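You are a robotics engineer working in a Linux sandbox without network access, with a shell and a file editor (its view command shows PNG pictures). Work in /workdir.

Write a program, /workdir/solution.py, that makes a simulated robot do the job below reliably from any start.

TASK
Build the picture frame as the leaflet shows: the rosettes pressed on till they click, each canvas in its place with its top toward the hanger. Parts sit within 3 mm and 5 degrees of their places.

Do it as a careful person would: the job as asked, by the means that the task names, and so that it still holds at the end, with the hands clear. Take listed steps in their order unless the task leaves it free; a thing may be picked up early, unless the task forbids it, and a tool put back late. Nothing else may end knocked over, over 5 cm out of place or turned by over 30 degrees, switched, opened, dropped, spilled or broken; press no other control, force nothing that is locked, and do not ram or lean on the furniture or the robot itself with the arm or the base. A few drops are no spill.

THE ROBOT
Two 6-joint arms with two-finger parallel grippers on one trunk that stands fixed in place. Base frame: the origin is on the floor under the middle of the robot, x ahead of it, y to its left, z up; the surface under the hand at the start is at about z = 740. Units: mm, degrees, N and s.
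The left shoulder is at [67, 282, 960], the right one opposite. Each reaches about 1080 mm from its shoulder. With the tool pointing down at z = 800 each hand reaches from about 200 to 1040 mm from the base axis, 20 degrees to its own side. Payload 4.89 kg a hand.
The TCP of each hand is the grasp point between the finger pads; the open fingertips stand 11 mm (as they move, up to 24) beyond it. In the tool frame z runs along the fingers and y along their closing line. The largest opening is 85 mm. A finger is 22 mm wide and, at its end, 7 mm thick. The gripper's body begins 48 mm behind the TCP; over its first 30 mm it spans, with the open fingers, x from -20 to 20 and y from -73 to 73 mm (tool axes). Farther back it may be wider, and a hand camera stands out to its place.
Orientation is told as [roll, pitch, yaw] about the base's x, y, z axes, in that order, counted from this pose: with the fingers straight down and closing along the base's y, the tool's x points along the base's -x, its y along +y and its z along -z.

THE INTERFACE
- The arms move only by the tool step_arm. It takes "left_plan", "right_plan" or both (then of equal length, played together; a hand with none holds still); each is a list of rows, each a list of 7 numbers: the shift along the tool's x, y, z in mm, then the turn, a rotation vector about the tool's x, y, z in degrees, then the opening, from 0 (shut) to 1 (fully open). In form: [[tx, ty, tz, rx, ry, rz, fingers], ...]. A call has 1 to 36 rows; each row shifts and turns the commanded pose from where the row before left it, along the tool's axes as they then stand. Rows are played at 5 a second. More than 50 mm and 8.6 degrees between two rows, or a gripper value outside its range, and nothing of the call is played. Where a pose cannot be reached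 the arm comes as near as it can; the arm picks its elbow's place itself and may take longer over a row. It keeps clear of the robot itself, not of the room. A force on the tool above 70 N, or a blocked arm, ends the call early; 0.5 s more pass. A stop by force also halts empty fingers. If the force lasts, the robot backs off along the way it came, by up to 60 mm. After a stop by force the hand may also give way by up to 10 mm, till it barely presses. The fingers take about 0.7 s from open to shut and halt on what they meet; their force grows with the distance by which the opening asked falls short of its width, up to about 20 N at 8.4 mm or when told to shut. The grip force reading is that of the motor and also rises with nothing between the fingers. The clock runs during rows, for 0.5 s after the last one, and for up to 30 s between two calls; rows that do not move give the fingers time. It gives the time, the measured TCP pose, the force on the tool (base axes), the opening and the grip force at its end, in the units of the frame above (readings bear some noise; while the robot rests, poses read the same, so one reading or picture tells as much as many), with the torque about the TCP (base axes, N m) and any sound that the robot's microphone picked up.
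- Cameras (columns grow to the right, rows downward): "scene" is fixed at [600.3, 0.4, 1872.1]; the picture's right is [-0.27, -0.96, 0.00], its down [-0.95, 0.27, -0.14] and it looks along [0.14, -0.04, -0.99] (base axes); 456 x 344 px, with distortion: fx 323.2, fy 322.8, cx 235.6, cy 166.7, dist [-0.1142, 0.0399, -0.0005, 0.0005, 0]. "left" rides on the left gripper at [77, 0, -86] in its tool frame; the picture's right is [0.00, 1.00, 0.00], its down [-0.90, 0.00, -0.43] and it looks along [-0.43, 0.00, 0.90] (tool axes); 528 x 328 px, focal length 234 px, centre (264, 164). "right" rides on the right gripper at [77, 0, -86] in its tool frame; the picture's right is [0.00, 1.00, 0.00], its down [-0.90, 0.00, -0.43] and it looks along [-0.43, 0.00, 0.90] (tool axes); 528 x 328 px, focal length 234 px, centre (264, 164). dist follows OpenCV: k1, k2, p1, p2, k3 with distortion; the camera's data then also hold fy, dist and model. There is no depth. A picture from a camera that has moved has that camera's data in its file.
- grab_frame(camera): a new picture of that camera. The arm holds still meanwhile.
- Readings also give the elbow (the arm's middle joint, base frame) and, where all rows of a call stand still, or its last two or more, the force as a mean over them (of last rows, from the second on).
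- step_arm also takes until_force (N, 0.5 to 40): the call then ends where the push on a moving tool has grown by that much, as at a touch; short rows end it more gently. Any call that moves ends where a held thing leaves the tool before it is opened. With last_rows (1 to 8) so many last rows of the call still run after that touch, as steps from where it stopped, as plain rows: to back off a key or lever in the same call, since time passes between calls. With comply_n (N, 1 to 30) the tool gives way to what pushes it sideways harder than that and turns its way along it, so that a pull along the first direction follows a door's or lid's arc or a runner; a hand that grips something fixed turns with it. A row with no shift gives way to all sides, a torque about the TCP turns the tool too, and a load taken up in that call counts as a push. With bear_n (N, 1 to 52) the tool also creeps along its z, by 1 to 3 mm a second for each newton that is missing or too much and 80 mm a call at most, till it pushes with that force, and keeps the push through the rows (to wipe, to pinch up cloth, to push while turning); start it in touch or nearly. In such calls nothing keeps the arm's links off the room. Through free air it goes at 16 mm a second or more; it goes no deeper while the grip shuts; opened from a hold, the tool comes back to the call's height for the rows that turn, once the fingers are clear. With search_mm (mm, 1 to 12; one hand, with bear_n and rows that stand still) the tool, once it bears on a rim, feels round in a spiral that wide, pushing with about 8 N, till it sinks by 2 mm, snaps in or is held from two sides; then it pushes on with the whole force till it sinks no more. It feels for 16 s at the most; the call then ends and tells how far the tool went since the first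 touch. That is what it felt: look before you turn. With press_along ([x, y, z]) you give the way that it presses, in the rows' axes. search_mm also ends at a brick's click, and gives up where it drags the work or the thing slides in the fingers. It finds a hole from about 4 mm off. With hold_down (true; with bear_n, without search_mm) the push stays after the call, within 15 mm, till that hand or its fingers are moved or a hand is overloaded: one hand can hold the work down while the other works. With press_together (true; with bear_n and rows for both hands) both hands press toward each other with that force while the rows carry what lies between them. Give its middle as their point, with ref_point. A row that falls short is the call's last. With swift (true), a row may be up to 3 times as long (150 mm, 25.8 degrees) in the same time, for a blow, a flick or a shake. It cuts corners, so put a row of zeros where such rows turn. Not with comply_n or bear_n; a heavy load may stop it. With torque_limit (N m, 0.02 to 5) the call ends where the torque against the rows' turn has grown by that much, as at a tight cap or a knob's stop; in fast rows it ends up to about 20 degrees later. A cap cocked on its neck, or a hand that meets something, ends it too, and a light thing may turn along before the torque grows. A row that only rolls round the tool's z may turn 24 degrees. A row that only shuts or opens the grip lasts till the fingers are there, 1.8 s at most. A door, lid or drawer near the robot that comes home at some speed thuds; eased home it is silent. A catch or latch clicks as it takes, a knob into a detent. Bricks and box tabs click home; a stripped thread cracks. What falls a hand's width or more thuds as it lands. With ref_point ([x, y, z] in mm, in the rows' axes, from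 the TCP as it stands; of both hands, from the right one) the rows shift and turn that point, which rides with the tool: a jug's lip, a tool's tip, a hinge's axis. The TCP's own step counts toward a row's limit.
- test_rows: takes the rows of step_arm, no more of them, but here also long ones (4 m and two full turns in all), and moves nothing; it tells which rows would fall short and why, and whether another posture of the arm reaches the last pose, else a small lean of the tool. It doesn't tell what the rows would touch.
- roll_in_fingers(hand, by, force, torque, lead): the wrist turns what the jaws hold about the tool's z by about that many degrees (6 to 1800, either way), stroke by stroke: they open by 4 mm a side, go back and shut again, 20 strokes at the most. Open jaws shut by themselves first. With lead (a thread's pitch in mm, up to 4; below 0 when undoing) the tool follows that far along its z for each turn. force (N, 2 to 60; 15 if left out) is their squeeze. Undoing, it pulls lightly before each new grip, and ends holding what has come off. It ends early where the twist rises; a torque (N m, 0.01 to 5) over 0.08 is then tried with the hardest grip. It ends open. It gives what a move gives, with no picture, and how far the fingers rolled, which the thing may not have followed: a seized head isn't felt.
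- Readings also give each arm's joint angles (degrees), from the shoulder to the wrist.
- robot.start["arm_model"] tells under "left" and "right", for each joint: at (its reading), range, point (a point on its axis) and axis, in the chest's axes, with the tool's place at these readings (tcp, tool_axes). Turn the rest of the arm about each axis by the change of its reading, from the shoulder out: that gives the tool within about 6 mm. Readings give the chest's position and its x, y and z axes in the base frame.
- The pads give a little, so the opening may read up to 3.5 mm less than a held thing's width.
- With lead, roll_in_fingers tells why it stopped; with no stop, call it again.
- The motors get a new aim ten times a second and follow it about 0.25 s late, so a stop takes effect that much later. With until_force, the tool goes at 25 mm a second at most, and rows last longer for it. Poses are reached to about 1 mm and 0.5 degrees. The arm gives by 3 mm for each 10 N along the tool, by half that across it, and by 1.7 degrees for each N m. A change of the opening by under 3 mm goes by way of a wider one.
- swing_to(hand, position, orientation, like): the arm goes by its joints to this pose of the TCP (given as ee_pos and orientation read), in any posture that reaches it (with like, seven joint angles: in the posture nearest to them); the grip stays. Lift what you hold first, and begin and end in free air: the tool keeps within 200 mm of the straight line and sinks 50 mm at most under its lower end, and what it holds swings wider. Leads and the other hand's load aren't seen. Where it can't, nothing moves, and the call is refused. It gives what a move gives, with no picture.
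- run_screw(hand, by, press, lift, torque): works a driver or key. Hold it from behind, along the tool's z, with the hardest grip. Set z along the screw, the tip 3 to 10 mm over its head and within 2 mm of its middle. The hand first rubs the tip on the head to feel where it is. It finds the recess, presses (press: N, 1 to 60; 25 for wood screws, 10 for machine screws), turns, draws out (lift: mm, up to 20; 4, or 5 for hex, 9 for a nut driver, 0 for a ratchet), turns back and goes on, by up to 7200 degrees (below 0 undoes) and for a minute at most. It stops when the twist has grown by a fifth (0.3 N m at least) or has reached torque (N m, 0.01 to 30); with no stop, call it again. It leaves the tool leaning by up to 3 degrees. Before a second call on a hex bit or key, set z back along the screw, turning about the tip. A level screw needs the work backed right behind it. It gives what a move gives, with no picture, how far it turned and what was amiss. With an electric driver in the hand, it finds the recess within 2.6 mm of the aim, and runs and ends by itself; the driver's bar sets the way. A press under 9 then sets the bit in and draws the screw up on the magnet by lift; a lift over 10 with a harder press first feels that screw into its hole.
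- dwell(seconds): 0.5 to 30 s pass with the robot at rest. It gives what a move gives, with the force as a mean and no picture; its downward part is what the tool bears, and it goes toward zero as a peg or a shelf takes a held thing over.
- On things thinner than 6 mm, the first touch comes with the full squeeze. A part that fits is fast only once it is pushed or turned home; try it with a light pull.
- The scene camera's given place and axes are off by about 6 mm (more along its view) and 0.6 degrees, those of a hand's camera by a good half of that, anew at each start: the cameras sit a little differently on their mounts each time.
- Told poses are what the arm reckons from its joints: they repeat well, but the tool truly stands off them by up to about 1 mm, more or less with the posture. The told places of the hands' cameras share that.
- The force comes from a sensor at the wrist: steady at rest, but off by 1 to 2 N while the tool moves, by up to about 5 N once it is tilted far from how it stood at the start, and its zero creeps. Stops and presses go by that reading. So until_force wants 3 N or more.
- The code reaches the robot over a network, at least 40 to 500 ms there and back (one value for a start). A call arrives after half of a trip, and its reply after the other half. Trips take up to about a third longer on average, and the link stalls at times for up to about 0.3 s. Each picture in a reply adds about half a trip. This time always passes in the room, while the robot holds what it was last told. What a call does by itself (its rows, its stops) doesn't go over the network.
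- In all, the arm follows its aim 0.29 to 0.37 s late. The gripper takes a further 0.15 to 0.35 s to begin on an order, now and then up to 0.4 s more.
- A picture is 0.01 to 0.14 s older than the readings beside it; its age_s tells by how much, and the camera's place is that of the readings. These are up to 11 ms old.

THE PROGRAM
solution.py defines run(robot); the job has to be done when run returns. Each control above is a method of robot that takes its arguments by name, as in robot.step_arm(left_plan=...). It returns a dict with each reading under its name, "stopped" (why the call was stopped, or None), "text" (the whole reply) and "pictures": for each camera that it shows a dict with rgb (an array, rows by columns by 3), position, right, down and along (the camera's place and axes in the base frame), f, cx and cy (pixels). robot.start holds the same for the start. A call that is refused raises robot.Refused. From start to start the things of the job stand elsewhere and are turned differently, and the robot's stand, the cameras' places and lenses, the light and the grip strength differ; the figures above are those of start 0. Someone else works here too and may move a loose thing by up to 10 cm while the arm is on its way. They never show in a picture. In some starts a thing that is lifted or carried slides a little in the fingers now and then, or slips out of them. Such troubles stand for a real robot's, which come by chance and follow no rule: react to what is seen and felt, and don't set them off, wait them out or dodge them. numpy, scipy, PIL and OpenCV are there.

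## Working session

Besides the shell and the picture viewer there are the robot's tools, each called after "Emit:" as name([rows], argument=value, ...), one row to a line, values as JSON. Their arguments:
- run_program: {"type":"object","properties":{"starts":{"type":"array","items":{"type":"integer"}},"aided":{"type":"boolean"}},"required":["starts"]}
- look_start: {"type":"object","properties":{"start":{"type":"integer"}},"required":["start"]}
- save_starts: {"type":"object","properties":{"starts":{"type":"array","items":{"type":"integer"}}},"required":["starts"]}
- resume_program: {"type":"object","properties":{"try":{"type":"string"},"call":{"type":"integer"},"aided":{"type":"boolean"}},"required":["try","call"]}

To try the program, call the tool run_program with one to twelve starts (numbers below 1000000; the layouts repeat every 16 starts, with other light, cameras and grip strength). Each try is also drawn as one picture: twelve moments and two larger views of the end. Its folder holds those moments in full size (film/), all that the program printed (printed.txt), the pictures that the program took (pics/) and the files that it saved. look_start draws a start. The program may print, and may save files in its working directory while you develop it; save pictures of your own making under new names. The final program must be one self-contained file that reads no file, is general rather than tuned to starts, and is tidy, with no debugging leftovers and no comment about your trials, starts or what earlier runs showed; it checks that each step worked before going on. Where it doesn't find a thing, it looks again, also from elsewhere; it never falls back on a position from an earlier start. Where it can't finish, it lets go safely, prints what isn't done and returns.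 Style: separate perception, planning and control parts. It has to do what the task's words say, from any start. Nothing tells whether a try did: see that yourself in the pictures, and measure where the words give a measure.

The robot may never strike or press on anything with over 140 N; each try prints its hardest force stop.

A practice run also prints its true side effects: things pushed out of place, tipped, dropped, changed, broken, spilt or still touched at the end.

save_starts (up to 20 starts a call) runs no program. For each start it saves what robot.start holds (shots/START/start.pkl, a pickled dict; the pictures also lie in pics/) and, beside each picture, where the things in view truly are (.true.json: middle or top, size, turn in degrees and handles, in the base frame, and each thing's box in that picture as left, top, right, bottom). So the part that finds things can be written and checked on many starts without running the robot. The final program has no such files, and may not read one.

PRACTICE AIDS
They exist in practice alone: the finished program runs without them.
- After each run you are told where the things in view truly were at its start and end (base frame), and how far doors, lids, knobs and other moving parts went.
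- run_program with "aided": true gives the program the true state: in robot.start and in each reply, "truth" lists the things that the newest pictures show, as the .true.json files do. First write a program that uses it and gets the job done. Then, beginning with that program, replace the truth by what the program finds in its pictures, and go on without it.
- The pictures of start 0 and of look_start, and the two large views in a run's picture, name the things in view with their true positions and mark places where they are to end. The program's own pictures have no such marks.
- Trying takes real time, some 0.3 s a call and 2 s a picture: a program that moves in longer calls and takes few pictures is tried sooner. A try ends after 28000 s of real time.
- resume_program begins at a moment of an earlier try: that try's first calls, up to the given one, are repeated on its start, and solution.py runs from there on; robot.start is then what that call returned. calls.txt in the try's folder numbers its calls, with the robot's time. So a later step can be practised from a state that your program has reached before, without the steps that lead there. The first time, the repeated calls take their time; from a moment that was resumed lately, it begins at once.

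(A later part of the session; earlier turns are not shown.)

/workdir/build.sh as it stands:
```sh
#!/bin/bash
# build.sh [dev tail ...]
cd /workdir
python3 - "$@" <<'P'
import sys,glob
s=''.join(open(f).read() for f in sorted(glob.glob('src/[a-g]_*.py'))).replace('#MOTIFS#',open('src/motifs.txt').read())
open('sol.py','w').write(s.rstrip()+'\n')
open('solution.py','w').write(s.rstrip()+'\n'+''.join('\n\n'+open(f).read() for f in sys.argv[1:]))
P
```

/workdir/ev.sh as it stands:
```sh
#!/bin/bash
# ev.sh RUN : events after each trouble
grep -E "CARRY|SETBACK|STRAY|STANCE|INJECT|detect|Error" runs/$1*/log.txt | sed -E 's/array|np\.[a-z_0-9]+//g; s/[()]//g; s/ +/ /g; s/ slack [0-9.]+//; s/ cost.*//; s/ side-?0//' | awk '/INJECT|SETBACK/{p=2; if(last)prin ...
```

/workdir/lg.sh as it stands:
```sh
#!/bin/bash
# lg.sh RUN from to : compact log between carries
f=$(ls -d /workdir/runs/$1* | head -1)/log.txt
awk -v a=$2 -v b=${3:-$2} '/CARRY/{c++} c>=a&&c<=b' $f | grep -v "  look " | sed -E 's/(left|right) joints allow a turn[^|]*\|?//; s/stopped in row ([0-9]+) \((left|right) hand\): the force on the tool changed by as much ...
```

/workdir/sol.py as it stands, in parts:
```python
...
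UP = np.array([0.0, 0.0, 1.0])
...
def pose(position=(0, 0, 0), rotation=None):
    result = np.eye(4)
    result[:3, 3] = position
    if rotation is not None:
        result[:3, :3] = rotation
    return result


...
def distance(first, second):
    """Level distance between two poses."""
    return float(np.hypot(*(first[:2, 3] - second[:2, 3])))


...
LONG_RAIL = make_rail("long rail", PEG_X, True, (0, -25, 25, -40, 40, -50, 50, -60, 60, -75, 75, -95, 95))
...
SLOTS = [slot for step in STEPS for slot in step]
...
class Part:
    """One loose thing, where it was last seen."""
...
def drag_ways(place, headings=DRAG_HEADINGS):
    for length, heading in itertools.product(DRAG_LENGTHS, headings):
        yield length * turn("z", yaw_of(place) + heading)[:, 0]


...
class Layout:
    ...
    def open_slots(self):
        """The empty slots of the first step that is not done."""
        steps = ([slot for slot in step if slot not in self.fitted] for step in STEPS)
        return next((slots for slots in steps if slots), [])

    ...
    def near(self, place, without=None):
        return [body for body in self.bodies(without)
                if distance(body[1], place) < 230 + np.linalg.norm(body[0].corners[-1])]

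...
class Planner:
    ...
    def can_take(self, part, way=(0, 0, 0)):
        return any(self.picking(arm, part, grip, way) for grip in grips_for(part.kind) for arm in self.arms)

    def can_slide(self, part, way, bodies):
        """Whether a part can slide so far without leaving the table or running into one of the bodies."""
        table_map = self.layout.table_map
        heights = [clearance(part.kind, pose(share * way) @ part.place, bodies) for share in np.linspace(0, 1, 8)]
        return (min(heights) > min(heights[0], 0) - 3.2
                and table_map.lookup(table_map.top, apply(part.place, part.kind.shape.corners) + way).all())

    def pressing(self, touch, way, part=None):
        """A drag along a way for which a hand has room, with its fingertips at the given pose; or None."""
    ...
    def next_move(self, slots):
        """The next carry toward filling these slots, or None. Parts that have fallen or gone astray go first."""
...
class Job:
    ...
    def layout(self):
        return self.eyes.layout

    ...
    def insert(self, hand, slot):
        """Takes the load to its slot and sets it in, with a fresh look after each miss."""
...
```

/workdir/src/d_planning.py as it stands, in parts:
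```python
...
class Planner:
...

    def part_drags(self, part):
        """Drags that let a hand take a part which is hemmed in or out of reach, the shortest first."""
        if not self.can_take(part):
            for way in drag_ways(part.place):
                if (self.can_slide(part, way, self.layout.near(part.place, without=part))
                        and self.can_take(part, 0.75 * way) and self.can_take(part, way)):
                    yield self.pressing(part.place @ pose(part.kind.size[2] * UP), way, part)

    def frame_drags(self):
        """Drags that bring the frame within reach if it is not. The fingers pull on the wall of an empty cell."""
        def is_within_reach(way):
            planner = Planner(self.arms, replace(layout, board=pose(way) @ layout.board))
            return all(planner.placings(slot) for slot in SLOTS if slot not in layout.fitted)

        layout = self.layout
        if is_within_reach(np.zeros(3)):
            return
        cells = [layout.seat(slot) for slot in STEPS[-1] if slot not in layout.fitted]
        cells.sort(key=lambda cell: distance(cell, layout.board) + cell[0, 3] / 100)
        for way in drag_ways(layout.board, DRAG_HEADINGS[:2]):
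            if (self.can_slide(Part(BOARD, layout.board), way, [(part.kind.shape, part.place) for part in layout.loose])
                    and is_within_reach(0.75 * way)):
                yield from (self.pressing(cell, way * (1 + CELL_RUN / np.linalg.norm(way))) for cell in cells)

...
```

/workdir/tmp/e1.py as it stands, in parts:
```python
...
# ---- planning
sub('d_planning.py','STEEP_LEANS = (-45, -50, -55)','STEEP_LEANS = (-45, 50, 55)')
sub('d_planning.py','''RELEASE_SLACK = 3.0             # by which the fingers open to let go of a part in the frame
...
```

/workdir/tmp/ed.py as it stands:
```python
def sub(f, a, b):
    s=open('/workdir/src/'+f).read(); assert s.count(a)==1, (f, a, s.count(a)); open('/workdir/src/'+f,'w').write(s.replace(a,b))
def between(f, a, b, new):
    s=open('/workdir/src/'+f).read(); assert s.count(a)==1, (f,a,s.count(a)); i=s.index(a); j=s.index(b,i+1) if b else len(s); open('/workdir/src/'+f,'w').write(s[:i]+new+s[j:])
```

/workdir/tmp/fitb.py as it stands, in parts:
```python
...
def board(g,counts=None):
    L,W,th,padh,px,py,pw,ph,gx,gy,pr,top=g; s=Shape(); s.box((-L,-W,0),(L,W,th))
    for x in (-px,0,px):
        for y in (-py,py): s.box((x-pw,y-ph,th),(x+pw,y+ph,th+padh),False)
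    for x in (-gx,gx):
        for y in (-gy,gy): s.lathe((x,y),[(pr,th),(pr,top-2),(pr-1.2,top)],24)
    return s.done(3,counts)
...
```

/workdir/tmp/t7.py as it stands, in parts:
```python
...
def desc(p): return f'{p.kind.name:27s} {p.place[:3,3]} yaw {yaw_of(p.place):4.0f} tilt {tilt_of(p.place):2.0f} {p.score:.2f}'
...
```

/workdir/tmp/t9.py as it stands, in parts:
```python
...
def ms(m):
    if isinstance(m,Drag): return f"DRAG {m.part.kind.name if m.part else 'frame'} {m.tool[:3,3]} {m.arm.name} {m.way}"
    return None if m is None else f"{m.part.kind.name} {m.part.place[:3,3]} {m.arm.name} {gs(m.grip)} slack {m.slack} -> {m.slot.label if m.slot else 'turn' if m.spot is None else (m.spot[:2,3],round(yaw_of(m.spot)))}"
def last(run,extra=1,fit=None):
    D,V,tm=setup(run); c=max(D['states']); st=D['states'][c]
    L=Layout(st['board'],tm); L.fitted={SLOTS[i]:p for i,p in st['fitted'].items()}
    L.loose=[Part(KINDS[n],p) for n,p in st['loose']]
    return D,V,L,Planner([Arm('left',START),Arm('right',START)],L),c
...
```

```bash
cd /workdir; W=220 ./ev.sh 025_start35 | head -24; grep -h "DRAG\|frame away" runs/025*/log.txt | cut -c1-140; W=200 ./ev.sh 025_start44 | tail -8
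```

```text
[51] CARRY long rail [727.69 -0.36] left x-50 yaw0 lean0 w23 -> bottom rail
[59] INJECT long rail frame level [773. 47.]
[60] SETBACK the long rail has left the fingers
[62] detect []
[64] detect []
[66] detect []
[66] STRAY long rail [26, 27, 28] ['long rail on its back', [750.79, 49.72, 740. ], -90, 'tilt', 0, 0.76, 'long rail on its back', [750.78, 49.72, 740. ], 90, 'tilt', 0, 0.76]
[66] INJECT hem
[66] CARRY DRAG palm canvas [712.49 198.05 781.5 ] left [ 17.27 -10.08 0. ]
[79] STANCE palm canvas [30, 31, 32] [714. 196.] z0.0 tilt 0 0.81
[85] STANCE long rail on its back [33, 34, 35] [753. 49.] z0.0 tilt 0 1.03
[85] CARRY long rail [662.66 -30.45] left x-50 yaw0 lean0 w23 -> bottom rail
[120] detect ['long rail', [754.0, 52.0], 89, 0.55]
[127] STANCE long rail on its back [49, 50, 51] [753. 49.] z0.0 tilt 0 0.96
[144] detect ['long rail', [754.0, 49.0], 89, 0.57]
[151] STANCE long rail on its back [60, 61, 62] [753. 50.] z0.0 tilt 0 0.99
[168] detect ['long rail', [754.0, 51.0], 89, 0.55]
[175] STANCE long rail on its back [71, 72, 73] [753. 50.] z0.0 tilt 0 0.98
[192] detect ['long rail', [754.0, 52.0], 89, 0.54]
[199] STANCE long rail on its back [82, 83, 84] [753. 50.] z0.0 tilt 0 0.96
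[216] detect ['long rail', [754.0, 49.0], 89, 0.56]
[223] STANCE long rail on its back [93, 94, 95] [753. 50.] z0.0 tilt 0 1.01
[240] detect ['long rail', [754.0, 51.0], 89, 0.55]
[247] STANCE long rail on its back [104, 105, 106] [753. 50.] z0.0 tilt 0 0.65
[100] CARRY DRAG rosette [ 785.5  -212.94  772.7 ] right [ 0.64 56.    0.  ]
[66] CARRY DRAG palm canvas [712.49 198.05 781.5 ] left [ 17.27 -10.08   0.  ]
[101] CARRY DRAG short divider [ 949.84 -331.93  778.78] right [42.44 11.61  0.  ]
[68] CARRY DRAG rosette [ 971.7  -259.95  774.73] right [ 18.24 -77.89   0.  ]
[249] CARRY DRAG rosette on its side [870.54 130.6  797.88] left [ -4.12 -17.52   0.  ]
[264] CARRY DRAG rosette on its side [870.67 130.7  797.7 ] left [ -4.23 -17.5    0.  ]
[278] CARRY DRAG rosette on its side [870.83 130.62 797.7 ] left [ -4.13 -17.52   0.  ]
[70] CARRY DRAG rosette [ 722.65 -289.08  772.7 ] right [-26.16  44.94   0.  ]
[120] INJECT frame away
[120] CARRY DRAG frame [878.71 -74.46 777.41] right [83.  0.  0.]
[66] CARRY DRAG rosette [ 728.29 -163.5   772.7 ] left [41.37 43.45  0.  ]
[170] INJECT frame away
[170] CARRY DRAG frame [888.75  41.07 776.09] left [63.  0.  0.]
[66] CARRY DRAG short rail [ 805.44 -242.02  777.8 ] right [31.41 36.3   0.  ]
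[156] CARRY DRAG short rail [ 836.22 -207.78  777.8 ] right [ 0.64 -9.98  0.  ]
[327] INJECT frame away
[327] CARRY DRAG frame [878.04 -47.37 777.18] right [83.  0.  0.]
[68] CARRY DRAG rosette [ 883.82 -435.    772.7 ] right [63.95 48.06  0.  ]
[167] INJECT frame away
[167] CARRY DRAG frame [922.03 -49.52 777.41] right [63.  0.  0.]
[481] STANCE hill canvas [142, 143, 144] [895. 91.] z29.5 tilt 0 0.95
[481] CARRY hill canvas [895.45 91.36] left x3 yaw0 lean-15 w50 -> hill canvas
[496] CARRY poppy canvas [692.62 262.31] left x3 yaw0 lean-15 w50 -> poppy canvas
[511] CARRY palm canvas [915.17 259.86] left x8 yaw0 lean-30 w50 -> palm canvas
[544] SETBACK the palm canvas does not go in
[553] detect []
[553] CARRY palm canvas [760. -20.] left x0 yaw90 lean-15 w70 -> palm canvas
[568] CARRY sunflower canvas [835.88 283.75] left x0 yaw90 lean-30 w70 -> sunflower canvas
```

View /workdir/runs/025_start35/film.png

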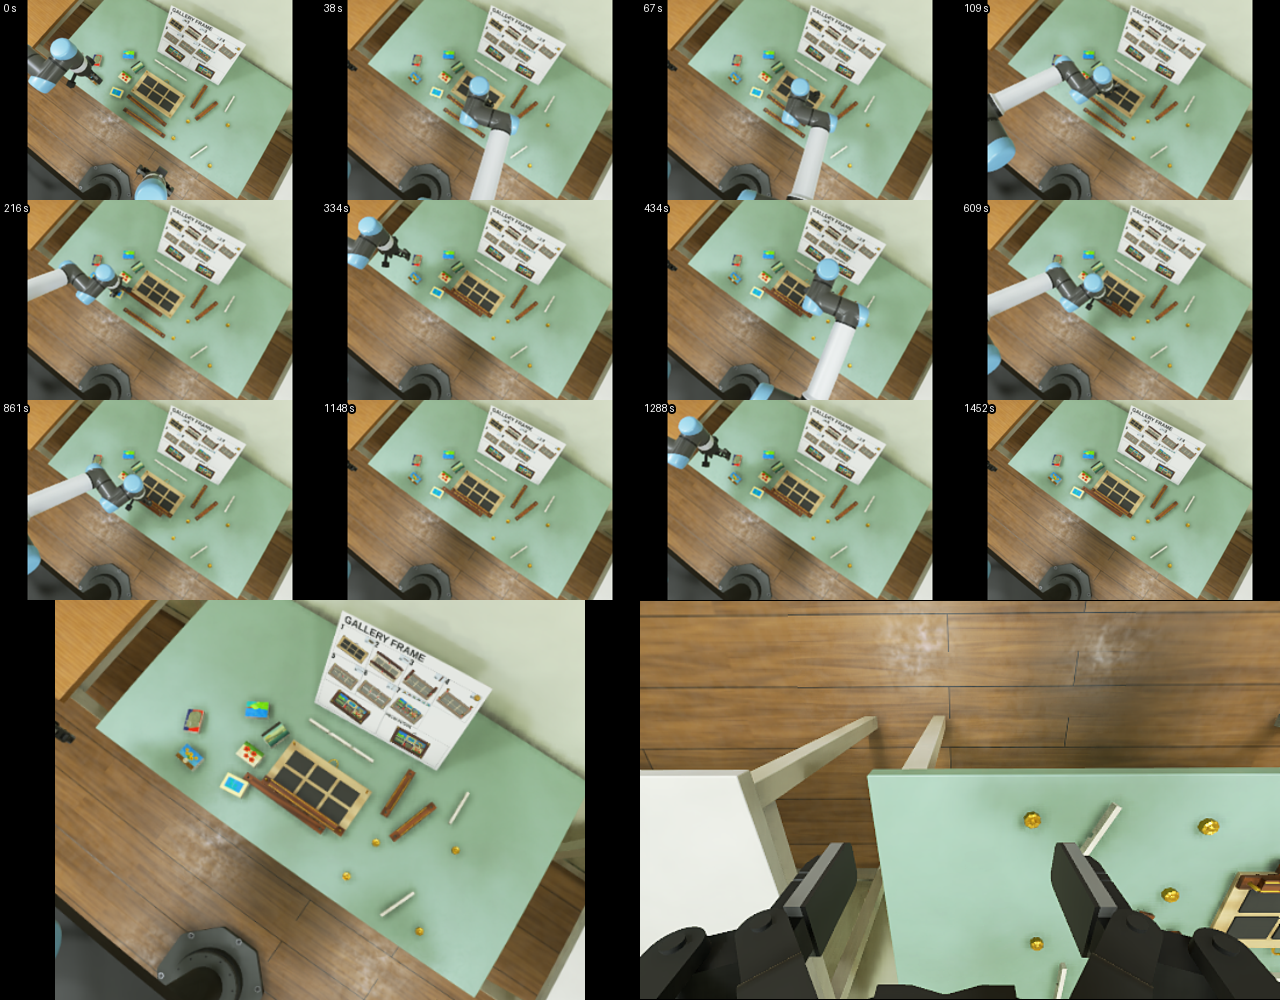

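```bash
cd /workdir/tmp && cat > t16.py <<'P'
from t9 import *
D,V,L,P,c=last('025_start35')
for a in P.arms: a.leaflet=L.table_map.leaflet
L.loose=[p for p in L.loose if p.kind is not LONG_RAIL]; L.fitted[SLOTS[0]]=SLOTS[0].seat
s=[s for s in D['stances'] if s['views'][0]==49][0]; part=Part(KINDS[s['result'][0]],s['result'][1]); L.loose.append(part)
print(desc(part),L.board[:3,3],[desc(p) for p in L.loose if distance(p.place,part.place)<200])
print('can take',P.can_take(part))
for way in drag_ways(part.place):
    sl=P.can_slide(part,way,L.near(part.place,without=part))
    if sl: print(way,P.can_take(part,.75*way),P.can_take(part,way),ms(P.pressing(part.place@pose(part.kind.size[2]*UP),way,part)))
print(ms(P.next_move(L.open_slots())))
P
python3 t16.py; cd ..; ./lg.sh 025_start44 22 22 | head -5; grep -n "CARRY" runs/025_start44/log.txt | awk '{print NR": "$0}' | tail -4 | cut -c1-150
```

```text
long rail on its back       [753.3  49.5 740. ] yaw   89 tilt  0 1.00 [844.9  -0.6 740. ] ['poppy canvas                [814.8 214.1 740. ] yaw   88 tilt  0 1.00', 'palm canvas                 [714.3 195.7 740. ] yaw   98 tilt  0 1.00', 'long rail on its back       [753.4  49.5 740. ] yaw   89 tilt  0 1.00', 'long rail on its back       [753.3  49.5 740. ] yaw   89 tilt  0 1.00']
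can take False
[ 0.2 10.   0. ] False False DRAG long rail on its back [753.3  49.5 778.1] left [ 0.2 10.   0. ]
[ -0.2 -10.    0. ] False False DRAG long rail on its back [753.3  49.5 778.1] left [ -0.2 -10.    0. ]
[-7.2 -6.9  0. ] False False DRAG long rail on its back [753.3  49.5 778.1] left [-7.2 -6.9  0. ]
[ 0.4 18.   0. ] False False DRAG long rail on its back [753.3  49.5 778.1] left [ 0.4 18.   0. ]
[ -0.4 -18.    0. ] False False DRAG long rail on its back [753.3  49.5 778.1] left [ -0.4 -18.    0. ]
[-13.  -12.5   0. ] False False DRAG long rail on its back [753.3  49.5 778.1] left [-13.  -12.5   0. ]
[ 0.6 30.   0. ] False False DRAG long rail on its back [753.3  49.5 778.1] left [ 0.6 30.   0. ]
[ -0.6 -30.    0. ] False False DRAG long rail on its back [753.3  49.5 778.1] left [ -0.6 -30.    0. ]
[-21.6 -20.8   0. ] False False DRAG long rail on its back [753.3  49.5 778.1] left [-21.6 -20.8   0. ]
[ 0.9 45.   0. ] False False DRAG long rail on its back [753.3  49.5 778.1] left [ 0.9 45.   0. ]
[ -0.9 -45.    0. ] False False DRAG long rail on its back [753.3  49.5 778.1] left [ -0.9 -45.    0. ]
[-32.5 -31.2   0. ] False False DRAG long rail on its back [753.3  49.5 778.1] left [-32.5 -31.2   0. ]
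[ 1.3 62.   0. ] False False DRAG long rail on its back [753.3  49.5 778.1] left [ 1.3 62.   0. ]
[ -1.3 -62.    0. ] False False DRAG long rail on its back [753.3  49.5 778.1] left [ -1.3 -62.    0. ]
[-44.7 -42.9   0. ] False True DRAG long rail on its back [753.3  49.5 778.1] left [-44.7 -42.9   0. ]
[ 1.8 85.   0. ] False False DRAG long rail on its back [753.3  49.5 778.1] left [ 1.8 85.   0. ]
[ -1.8 -85.    0. ] False False DRAG long rail on its back [753.3  49.5 778.1] left [ -1.8 -85.    0. ]
[-61.3 -58.8   0. ] True True DRAG long rail on its back [753.3  49.5 778.1] left [-61.3 -58.8   0. ]
DRAG long rail on its back [753.4  49.5 778.1] left [-61.3 -58.9   0. ]
[460] CARRY hill canvas [845.31 440.64] left x3 yaw0 lean-15 side0 w50 slack 14.0 -> hill canvas cost 0.45 real 1446s
[461] 22 t 1031.0 [845.9,438.4,819.0] [0.0,-15.0,63.4] F [0.7,-0.7,-1.0] M [0.09,0.08,0.01] gap 63.6 
[462] lying hill canvas [137] sup 0.97 moved [-1.96 0.05 0. 0. 0. -0.28] at [844.38 438.91 740. ] 63.3
[462] motif hill canvas [0.93 0.96]
[463] 2 t 1032.3 [842.3,436.3,799.5] [0.1,-15.1,63.3] F [0.5,0.1,0.4] M [-0.07,0.09,0.0] gap 63.6 
24: 901:[496] CARRY poppy canvas [692.62 262.31] left x3 yaw0 lean-15 side0 w50 slack 14.0 -> poppy canvas cost 0.47 real 1549s
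25: 934:[511] CARRY palm canvas [915.17 259.86] left x8 yaw0 lean-30 side0 w50 slack 14.0 -> palm canvas cost 1.26 real 1587s
26: 1031:[553] CARRY palm canvas [760. -20.] left x0 yaw90 lean-15 side-0 w70 slack 14.0 -> palm canvas cost 0.78 real 1729s
27: 1064:[568] CARRY sunflower canvas [835.88 283.75] left x0 yaw90 lean-30 side0 w70 slack 14.0 -> sunflower canvas cost 1.72 real 1769s
```

```bash
cd /workdir/tmp && sed -i 's/if p.kind is not LONG_RAIL/if p.kind.upright is not LONG_RAIL/' t16.py && python3 t16.py | cut -c1-200; cd ..; W=170 ./lg.sh 025_start44 25 | grep -v "try \|motif" | head -70
```

```text
long rail on its back       [753.3  49.5 740. ] yaw   89 tilt  0 1.00 [844.9  -0.6 740. ] ['poppy canvas                [814.8 214.1 740. ] yaw   88 tilt  0 1.00', 'palm canvas                 [714.3 
can take False
[ 0.2 10.   0. ] False False DRAG long rail on its back [753.3  49.5 778.1] left [ 0.2 10.   0. ]
[ -0.2 -10.    0. ] False False DRAG long rail on its back [753.3  49.5 778.1] left [ -0.2 -10.    0. ]
[ 0.4 18.   0. ] False False DRAG long rail on its back [753.3  49.5 778.1] left [ 0.4 18.   0. ]
[ -0.4 -18.    0. ] False False DRAG long rail on its back [753.3  49.5 778.1] left [ -0.4 -18.    0. ]
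[ 0.6 30.   0. ] False False DRAG long rail on its back [753.3  49.5 778.1] left [ 0.6 30.   0. ]
[ -0.6 -30.    0. ] False False DRAG long rail on its back [753.3  49.5 778.1] left [ -0.6 -30.    0. ]
[ 0.9 45.   0. ] False False DRAG long rail on its back [753.3  49.5 778.1] left [ 0.9 45.   0. ]
[ -0.9 -45.    0. ] False False DRAG long rail on its back [753.3  49.5 778.1] left [ -0.9 -45.    0. ]
[ 1.3 62.   0. ] False False DRAG long rail on its back [753.3  49.5 778.1] left [ 1.3 62.   0. ]
[ -1.3 -62.    0. ] False False DRAG long rail on its back [753.3  49.5 778.1] left [ -1.3 -62.    0. ]
[ 1.8 85.   0. ] False False DRAG long rail on its back [753.3  49.5 778.1] left [ 1.8 85.   0. ]
[ -1.8 -85.    0. ] False False DRAG long rail on its back [753.3  49.5 778.1] left [ -1.8 -85.    0. ]
None
[511] CARRY palm canvas [915.17 259.86] left x8 yaw0 lean-30 side0 w50 slack 14.0 -> palm canvas cost 1.26 real 1587s
[512] 26 t 1149.1 [915.5,255.1,817.1] [0.0,-29.9,95.0] F [-1.1,-1.1,0.0] M [0.1,-0.15,-0.09] gap 63.6 
[513] lying palm canvas [155] sup 0.96 moved [ 1.42 -0.68 0. 0. 0. 0.14] at [915.72 261.33 740. ] 95.0
[514] 2 t 1150.6 [916.7,257.9,800.7] [0.1,-30.0,94.9] F [-1.1,-0.5,0.4] M [-0.01,-0.15,-0.08] gap 63.6 
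[515] 6 {uf8} t 1152.5 [916.3,256.9,772.9] [0.1,-30.0,94.9] F [-0.7,-0.7,0.5] M [0.01,-0.1,-0.06] gap 63.6 
[516] lying palm canvas [156] sup 1.00 moved [ 0.43 -0.12 0. 0. 0. -0.08] at [915.8 261.77 740. ] 94.9
[517] 1 t 1154.9 [916.4,256.9,773.2] [0.1,-30.0,94.9] F [-1.1,-0.5,0.6] M [-0.03,-0.13,-0.09] gap 50.1 
[518] 4 t 1156.3 [915.7,257.0,814.3] [0.1,-30.0,94.9] F [-2.0,0.2,-0.9] M [-0.03,-0.24,-0.14] gap 50.1 
[519] 28 t 1162.7 [935.6,49.9,816.1] [0.3,-30.3,-87.3] F [1.7,-1.1,-2.0] M [-0.01,0.23,-0.13] gap 50.1 
[520] held palm canvas [157] sup 0.98 moved [-0.4 -0.23 0.17 0.07 -0.04 -0.22] at [935.65 45.2 783.1 ] -87.3
[520] board board [157] sup 0.82 moved [-2.52 0.2 0.19 -0.04 0.06 0.16] at [906.48 45.89 741.71] -86.9
[520] dip paths 3 [10,10,0]
[521] 7 {uf8} t 1165.1 [933.3,54.0,806.4] [10.4,-35.5,-91.8] F [2.9,-2.0,-1.7] M [0.1,0.32,-0.2] gap 50.1 
[522] 22 {uf10} t 1170.2 [936.0,52.0,793.2] [0.0,-29.8,-86.7] F [2.1,0.1,6.1] M [0.16,0.26,-0.14] gap 50.1 
[522] height 4.9
[523] held palm canvas [158] sup 1.00 moved [0.06 0.06 0.17 0.2 0.38 0.12] at [936. 47.54 760.33] -86.8
[523] height 5.1
[524] 3 t 1171.6 [936.3,51.9,810.5] [-0.2,-30.1,-86.6] F [2.8,-0.9,-2.8] M [-0.07,0.35,-0.19] gap 50.1 
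[525] held palm canvas [159] sup 0.96 moved [-0.41 -0. -0.03 -0.02 0.3 -0.1 ] at [936.17 47.65 777.62] -86.9
[525] board board [159] sup 0.77 moved [ 0.32 0.33 0.08 0.02 -0.1 0.01] at [906.83 45.59 741.79] -86.9
[525] dip paths 3 [10,10,0]
[526] 7 {uf8} t 1174.2 [933.6,49.4,807.3] [9.1,-24.4,-91.4] F [2.2,-1.7,-1.6] M [0.13,0.3,-0.1] gap 50.1 
[527] 22 {uf10} t 1179.3 [936.9,51.4,793.4] [-0.2,-30.3,-86.5] F [-0.1,-2.9,5.4] M [0.09,0.3,-0.08] gap 50.1 
[527] height 5.2
[528] held palm canvas [160] sup 0.98 moved [ 0.28 -0.03 0.04 0.06 0. -0.04] at [936.77 46.76 760.58] -86.8
[528] height 5.2
[529] 3 t 1180.7 [936.8,51.9,809.6] [-0.4,-30.4,-86.5] F [2.8,-1.3,-2.9] M [-0.05,0.37,-0.22] gap 50.1 
[530] held palm canvas [161] sup 0.98 moved [-0.39 0.06 -0.03 0.04 0.19 0.11] at [936.65 47.56 776.76] -86.8
[530] board board [161] sup 0.74 moved [ 0.29 0. -0.25 -0.09 -0. -0.15] at [906.85 45.3 741.53] -87.0
[530] dip paths 3 [10,10,0]
[531] 5 {uf8} t 1182.8 [936.9,52.0,800.2] [-0.7,-30.9,-86.3] F [2.8,-0.4,-1.7] M [-0.08,0.37,-0.2] gap 50.1 
[532] 10 {uf10} t 1185.5 [937.3,51.0,792.3] [0.0,-30.9,-87.2] F [1.7,-1.9,6.2] M [0.14,0.37,-0.14] gap 50.1 
[532] height 4.5
[533] held palm canvas [162] sup 0.77 moved [ 0.87 -0.12 0.29 0.01 0.84 -0.14] at [937.22 45.56 759.79] -87.4
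[533] height 4.7
[534] 3 t 1187.0 [936.4,51.5,810.2] [-0.2,-31.1,-87.1] F [2.4,-1.9,-2.4] M [0.05,0.3,-0.17] gap 50.1 
[535] held palm canvas [163] sup 0.98 moved [-1.45 0.16 -0.2 -0.1 1.38 0.29] at [936.33 47.36 777.53] -87.1
[535] board board [163] sup 0.81 moved [-0.18 -0.17 0.07 0.02 0.02 0.1 ] at [906.67 45.47 741.6 ] -86.9
[535] dip paths 3 [10,10,0]
[536] 7 {uf8} t 1189.5 [933.8,53.9,805.7] [10.4,-38.6,-92.6] F [2.3,-1.3,-2.3] M [-0.05,0.24,-0.17] gap 50.1 
[537] 21 {uf10} t 1194.4 [937.1,52.9,793.0] [-0.2,-33.0,-86.8] F [0.6,-0.9,5.9] M [0.14,0.27,-0.11] gap 50.1 
[537] height 5.4
[538] held palm canvas [164] sup 0.98 moved [ 0.27 -0.09 0.08 -0.04 0.3 -0.22] at [937.02 47.41 760.56] -87.1
[538] height 5.5
[539] 3 t 1195.8 [936.7,52.2,808.7] [-0.4,-33.3,-86.8] F [2.5,-1.0,-1.9] M [-0.02,0.32,-0.19] gap 50.1 
[540] held palm canvas [165] sup 0.97 moved [-0.21 -0.04 0.03 -0.24 0.18 -0.09] at [936.46 46.78 776.31] -87.2
[540] board board [165] sup 0.82 moved [ 0.86 0.18 -0.13 0.02 0.06 0.04] at [906.9 44.63 741.47] -86.9
[540] dip paths 3 [10,10,0]
[541] 7 {uf8} t 1198.3 [933.7,49.8,807.2] [9.2,-27.0,-91.8] F [2.4,-1.7,-2.3] M [0.05,0.28,-0.12] gap 50.1 
[542] 23 {uf10} t 1203.6 [937.4,51.3,792.2] [0.1,-33.8,-86.5] F [1.8,-4.0,5.5] M [0.18,0.45,-0.15] gap 50.1 
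[542] height 4.9
[543] held palm canvas [166] sup 0.97 moved [ 0.18 -0.07 0.18 0.3 0.94 -0.06] at [937.43 45.45 760.03] -86.7
[543] height 5.0
[544] 3 t 1205.1 [936.9,52.6,809.3] [0.1,-33.9,-86.5] F [1.6,-1.2,-2.6] M [-0.07,0.23,-0.13] gap 50.1 
[544] SETBACK the palm canvas does not go in
[545] 2 t 1206.2 [936.7,52.6,814.5] [0.1,-33.9,-86.5] F [2.7,-1.4,-2.1] M [-0.01,0.34,-0.21] gap 50.1 
[546] 7 t 1208.7 [760.7,-14.8,813.3] [-0.3,-34.0,-89.7] F [2.6,-1.5,-3.0] M [-0.06,0.36,-0.2] gap 50.1 
[547] held palm canvas [167] sup 0.99 moved [-0.34 0.07 -0. -0.07 0.55 0.04] at [760.24 -20.47 781.17] -90.1
[548] 9 {uf6} t 1211.4 [760.3,-13.7,776.6] [-0.3,-35.0,-89.7] F [2.5,-0.2,-1.6] M [-0.09,0.3,-0.2] gap 50.1 
[549] 6 {uf4.0} t 1213.2 [760.5,-13.8,772.4] [-0.1,-35.3,-89.8] F [1.7,-0.6,1.9] M [-0.19,0.22,-0.21] gap 50.1 
[550] 1 t 1214.5 [760.1,-13.5,770.3] [-0.3,-35.2,-89.3] F [2.1,-0.8,-2.1] M [-0.1,0.28,-0.18] gap 57.6 
[551] 4 t 1216.0 [760.1,-13.6,805.2] [-0.3,-35.2,-89.3] F [2.6,-0.9,-1.9] M [-0.08,0.34,-0.22] gap 57.6 
[552] 26 t 1221.8 [860.0,58.7,937.4] [-1.9,-4.8,-0.1] F [0.6,-0.3,-1.2] M [-0.01,0.08,0.0] gap 85.2 
[553] detect []
```

```bash
cd /workdir && grep "board board\|CARRY" runs/025_start44/log.txt | tail -26 | sed -E 's/ +/ /g' | cut -c1-130; python3 dv.py 025_start44 2 2 157 158 >/dev/null; head -30 dv.py
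```

```text
[430] CARRY harbour canvas [954.66 404.31] left x0 yaw0 lean0 side0 w50 slack 14.0 -> harbour canvas cost 0.15 real 1369s
[439] board board [129] sup 0.77 moved [ 0.05 -0.98 0.54 0.04 0.1 0.01] at [909.83 40.94 741.58] -87.2
[445] board board [131] sup 0.75 moved [-0.19 -0.34 -0.06 -0.01 0.02 0.17] at [909.49 41.12 741.52] -87.0
[445] CARRY cat canvas [700.53 393.21] left x0 yaw0 lean0 side0 w50 slack 14.0 -> cat canvas cost 0.20 real 1410s
[454] board board [134] sup 0.75 moved [ 0.21 0.01 -0.14 0.04 0.08 -0.04] at [909.51 40.91 741.38] -87.1
[460] board board [136] sup 0.66 moved [-0.85 -1.46 0.38 -0.01 -0.02 0.1 ] at [908.01 41.69 741.76] -87.0
[460] CARRY hill canvas [845.31 440.64] left x3 yaw0 lean-15 side0 w50 slack 14.0 -> hill canvas cost 0.45 real 1446s
[481] CARRY hill canvas [895.45 91.36] left x3 yaw0 lean-15 side0 w50 slack 14.0 -> hill canvas cost 0.31 real 1512s
[490] board board [147] sup 0.83 moved [ 0.12 0.45 0.08 -0.06 -0.02 0.09] at [908.47 41.59 741.84] -86.9
[496] board board [149] sup 0.82 moved [-0.33 -0.82 -0.08 0.04 -0.01 0.11] at [907.63 41.88 741.76] -86.7
[496] CARRY poppy canvas [692.62 262.31] left x3 yaw0 lean-15 side0 w50 slack 14.0 -> poppy canvas cost 0.47 real 1549s
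[505] board board [152] sup 0.86 moved [ 0.02 -0.35 -0.27 0.09 0.01 0.06] at [907.29 41.84 741.49] -86.7
[511] board board [154] sup 0.72 moved [-1.58 -0.79 0.03 0.02 -0.06 -0.34] at [906.41 43.36 741.52] -87.0
[511] CARRY palm canvas [915.17 259.86] left x8 yaw0 lean-30 side0 w50 slack 14.0 -> palm canvas cost 1.26 real 1587s
[520] board board [157] sup 0.82 moved [-2.52 0.2 0.19 -0.04 0.06 0.16] at [906.48 45.89 741.71] -86.9
[525] board board [159] sup 0.77 moved [ 0.32 0.33 0.08 0.02 -0.1 0.01] at [906.83 45.59 741.79] -86.9
[530] board board [161] sup 0.74 moved [ 0.29 0. -0.25 -0.09 -0. -0.15] at [906.85 45.3 741.53] -87.0
[535] board board [163] sup 0.81 moved [-0.18 -0.17 0.07 0.02 0.02 0.1 ] at [906.67 45.47 741.6 ] -86.9
[540] board board [165] sup 0.82 moved [ 0.86 0.18 -0.13 0.02 0.06 0.04] at [906.9 44.63 741.47] -86.9
[553] CARRY palm canvas [760. -20.] left x0 yaw90 lean-15 side-0 w70 slack 14.0 -> palm canvas cost 0.78 real 1729s
[562] board board [171] sup 0.74 moved [ 2.34 -0.88 -0.34 0.07 -0.21 -0.16] at [906.15 42.24 741.12] -87.0
[568] board board [173] sup 0.73 moved [-0.09 0.11 0.12 0.04 0.03 -0.12] at [906.25 42.34 741.24] -87.2
[568] CARRY sunflower canvas [835.88 283.75] left x0 yaw90 lean-30 side0 w70 slack 14.0 -> sunflower canvas cost 1.72 real 1769s
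[577] board board [176] sup 0.73 moved [ 1.09 0.38 -0.65 -0.07 0.22 0.28] at [906.69 41.26 740.6 ] -86.9
[583] board board [178] sup 0.55 moved [ 0.04 2.46 -0.51 0.01 -0.03 -0.01] at [909.15 41.35 740.09] -86.9
[587] board board [179, 180] sup 0.73 moved [-0.48 -3.07 1.05 0.19 -0.1 0.01] at [906.05 41.67 741.14] -86.9
"""dv.py RUN scale cols n... : views with fitted outlines -> tmp/a.png"""
import sys,pickle,glob
from sol import *
KINDS={k.name:k for k in [BOARD]+[k for s in SLOTS for k in stances_of(s.kind)]}
def load(run):
    d=glob.glob(f'/workdir/runs/{run}*')[0] if not run.startswith('/') else run
    return pickle.load(open(d+'/dev.pkl','rb'))
def mkview(v,cam=None):
    w=View.__new__(View); w.tool=v['tool']; w.gap=v['gap']; w.rgb=v['rgb']; w.focal=v['focal']; w.centre=v['centre']; w.size=np.array(v['rgb'].shape[1::-1]); w.camera=cam or Camera(v['mount'],v['table']); w.n=v['n']; return w
def occ(f): return [(KINDS[n].shape,p) for n,p in f['occ']]
def draw(w,items,sc,label=''):
    im=cv2.resize(w.rgb[...,::-1],None,fx=sc,fy=sc,interpolation=cv2.INTER_CUBIC)
    for kind,place,oc,col in items:
        pts,*_=w.visible_edges(kind.shape,place,oc)
        for u,v in (w.project(pts)+.5)*sc-.5: cv2.circle(im,(int(round(u)),int(round(v))),1 if sc>1.4 else 0,col,-1)
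    cv2.putText(im,label,(4,16),0,.55,(0,0,255),2); return im
def tile(ims,cols):
    while len(ims)%cols: ims.append(ims[0]*0)
    cv2.imwrite('/workdir/tmp/a.png',np.vstack([np.hstack(ims[i:i+cols]) for i in range(0,len(ims),cols)]))
if __name__=='__main__':
    D=load(sys.argv[1]); sc=float(sys.argv[2]); ims=[]
    for a in sys.argv[4:]:
        v=D['views'][int(a.rstrip('p'))]; w=mkview(v)
        ims.append(draw(w,[] if a.endswith('p') else [(KINDS[f['kind']],f['after'],occ(f),(255,0,255) if f['what']=='board' else (255,255,0)) for f in v['fits']],sc,a))
    tile(ims,int(sys.argv[3]))
```

View /workdir/tmp/a.png

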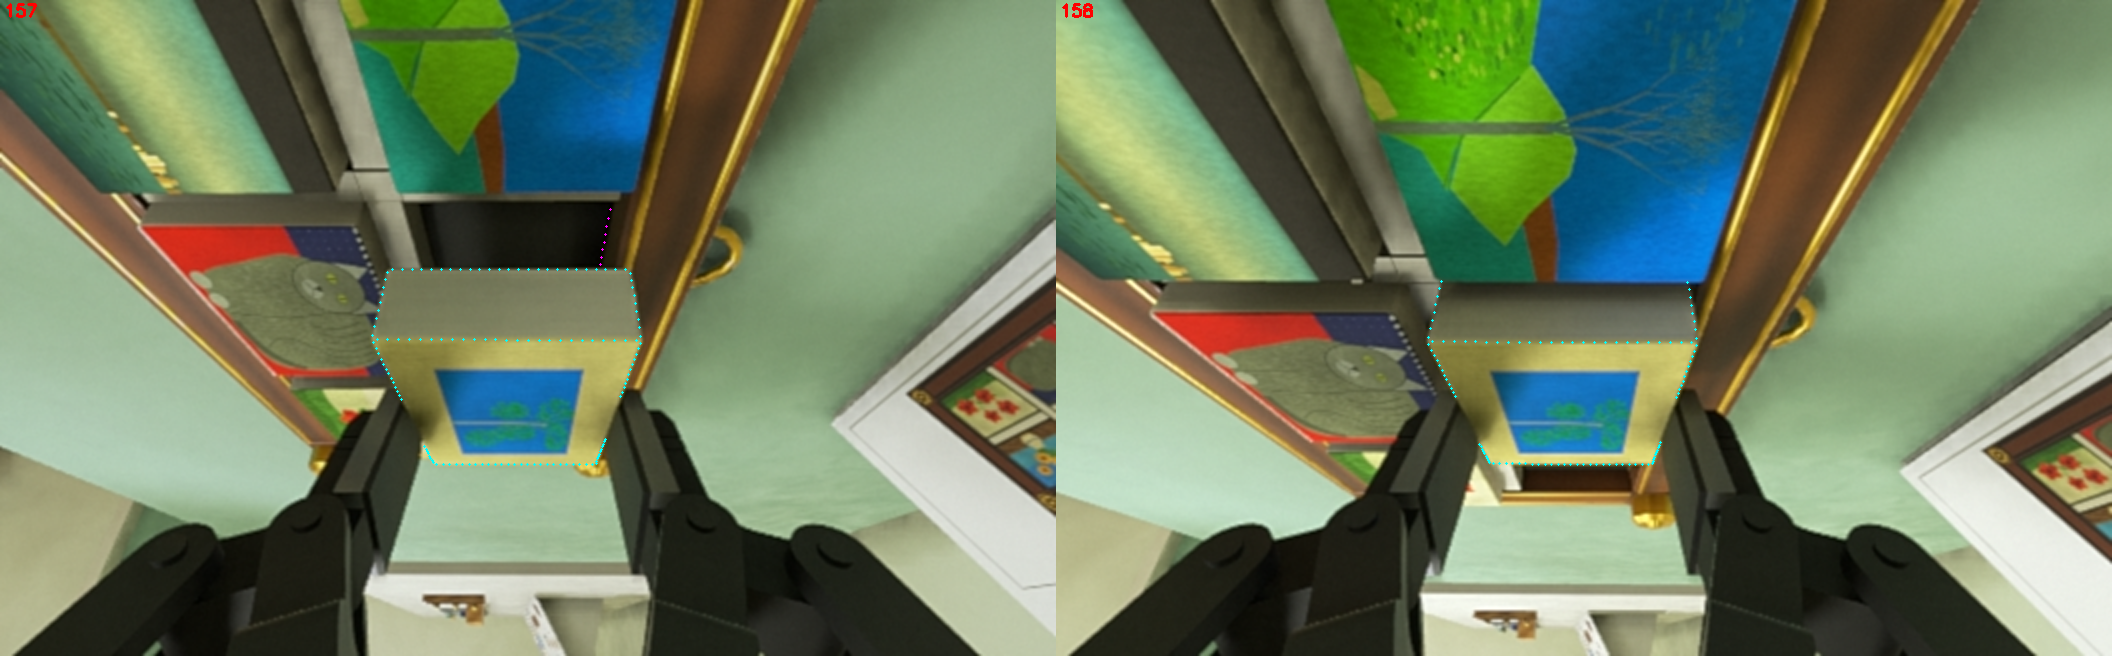

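```bash
cd /workdir && python3 - <<'P'
import sys; sys.path.insert(0,'tmp')
from ed import *
between('d_planning.py','    def part_drags(self, part):','    def frame_drags(self):','''    def part_drags(self, part):
        """Drags that let a hand take a part which is hemmed in or out of reach; then those that lead up to one."""
        def slides(start):
            moved, bodies = replace(part, place=pose(start) @ part.place), self.layout.near(part.place, without=part)
            return (way for way in drag_ways(part.place) if self.can_slide(moved, way, bodies))

        def freeing(start):
            return (way for way in slides(start) if all(self.can_take(part, start + k * way) for k in (0.75, 1)))

        if not self.can_take(part):
            leading = (way for way in slides(np.zeros(3)) if next(freeing(0.75 * way), None) is not None)
            for way in itertools.chain(freeing(np.zeros(3)), leading):
                yield self.pressing(part.place @ pose(part.kind.size[2] * UP), way, part)

''')
P
grep -n "def between" -A8 tmp/ed.py; grep -n "frame_drags" -B3 src/d_planning.py | head -20; ./build.sh src/dev.py; cd tmp; cat >> t16.py <<'P'
for i in range(4):
    t=time.time(); m=P.next_move(L.open_slots()); print(ms(m),round(time.time()-t,1))
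    if not isinstance(m,Drag): break
    part.place=pose(m.way)@part.place
P
python3 t16.py | tail -4 | cut -c1-200
```

```text
3:def between(f, a, b, new):
4-    s=open('/workdir/src/'+f).read(); assert s.count(a)==1, (f,a,s.count(a)); i=s.index(a); j=s.index(b,i+1) if b else len(s); open('/workdir/src/'+f,'w').write(s[:i]+new+s[j:])
467-            for way in itertools.chain(freeing(np.zeros(3)), leading):
468-                yield self.pressing(part.place @ pose(part.kind.size[2] * UP), way, part)
469-
470:    def frame_drags(self):
--
508-        moves = itertools.chain(
509-            (self.move_for(part, self.rightings(part.kind)) for part in parts if part.kind.righted),
510-            self.moves_to(slots, [part for part in parts if part.is_stray]), self.moves_to(slots, parts),
511:            *map(self.part_drags, parts), self.frame_drags())
DRAG long rail on its back [753.3  49.5 778.1] left [ -0.6 -30.    0. ]
DRAG long rail on its back [753.3  49.5 778.1] left [ -0.6 -30.    0. ] 55.6
DRAG long rail on its back [752.7  19.5 778.1] left [-30.    0.6   0. ] 6.7
long rail on its back [722.7  20.1 740. ] left x0 yaw0 lean0 side0 w23 c0.0 slack 14.0 -> turn 0.2
```

```bash
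cd /workdir && cp -r src bak/src_026
```

```text
(no output)
```

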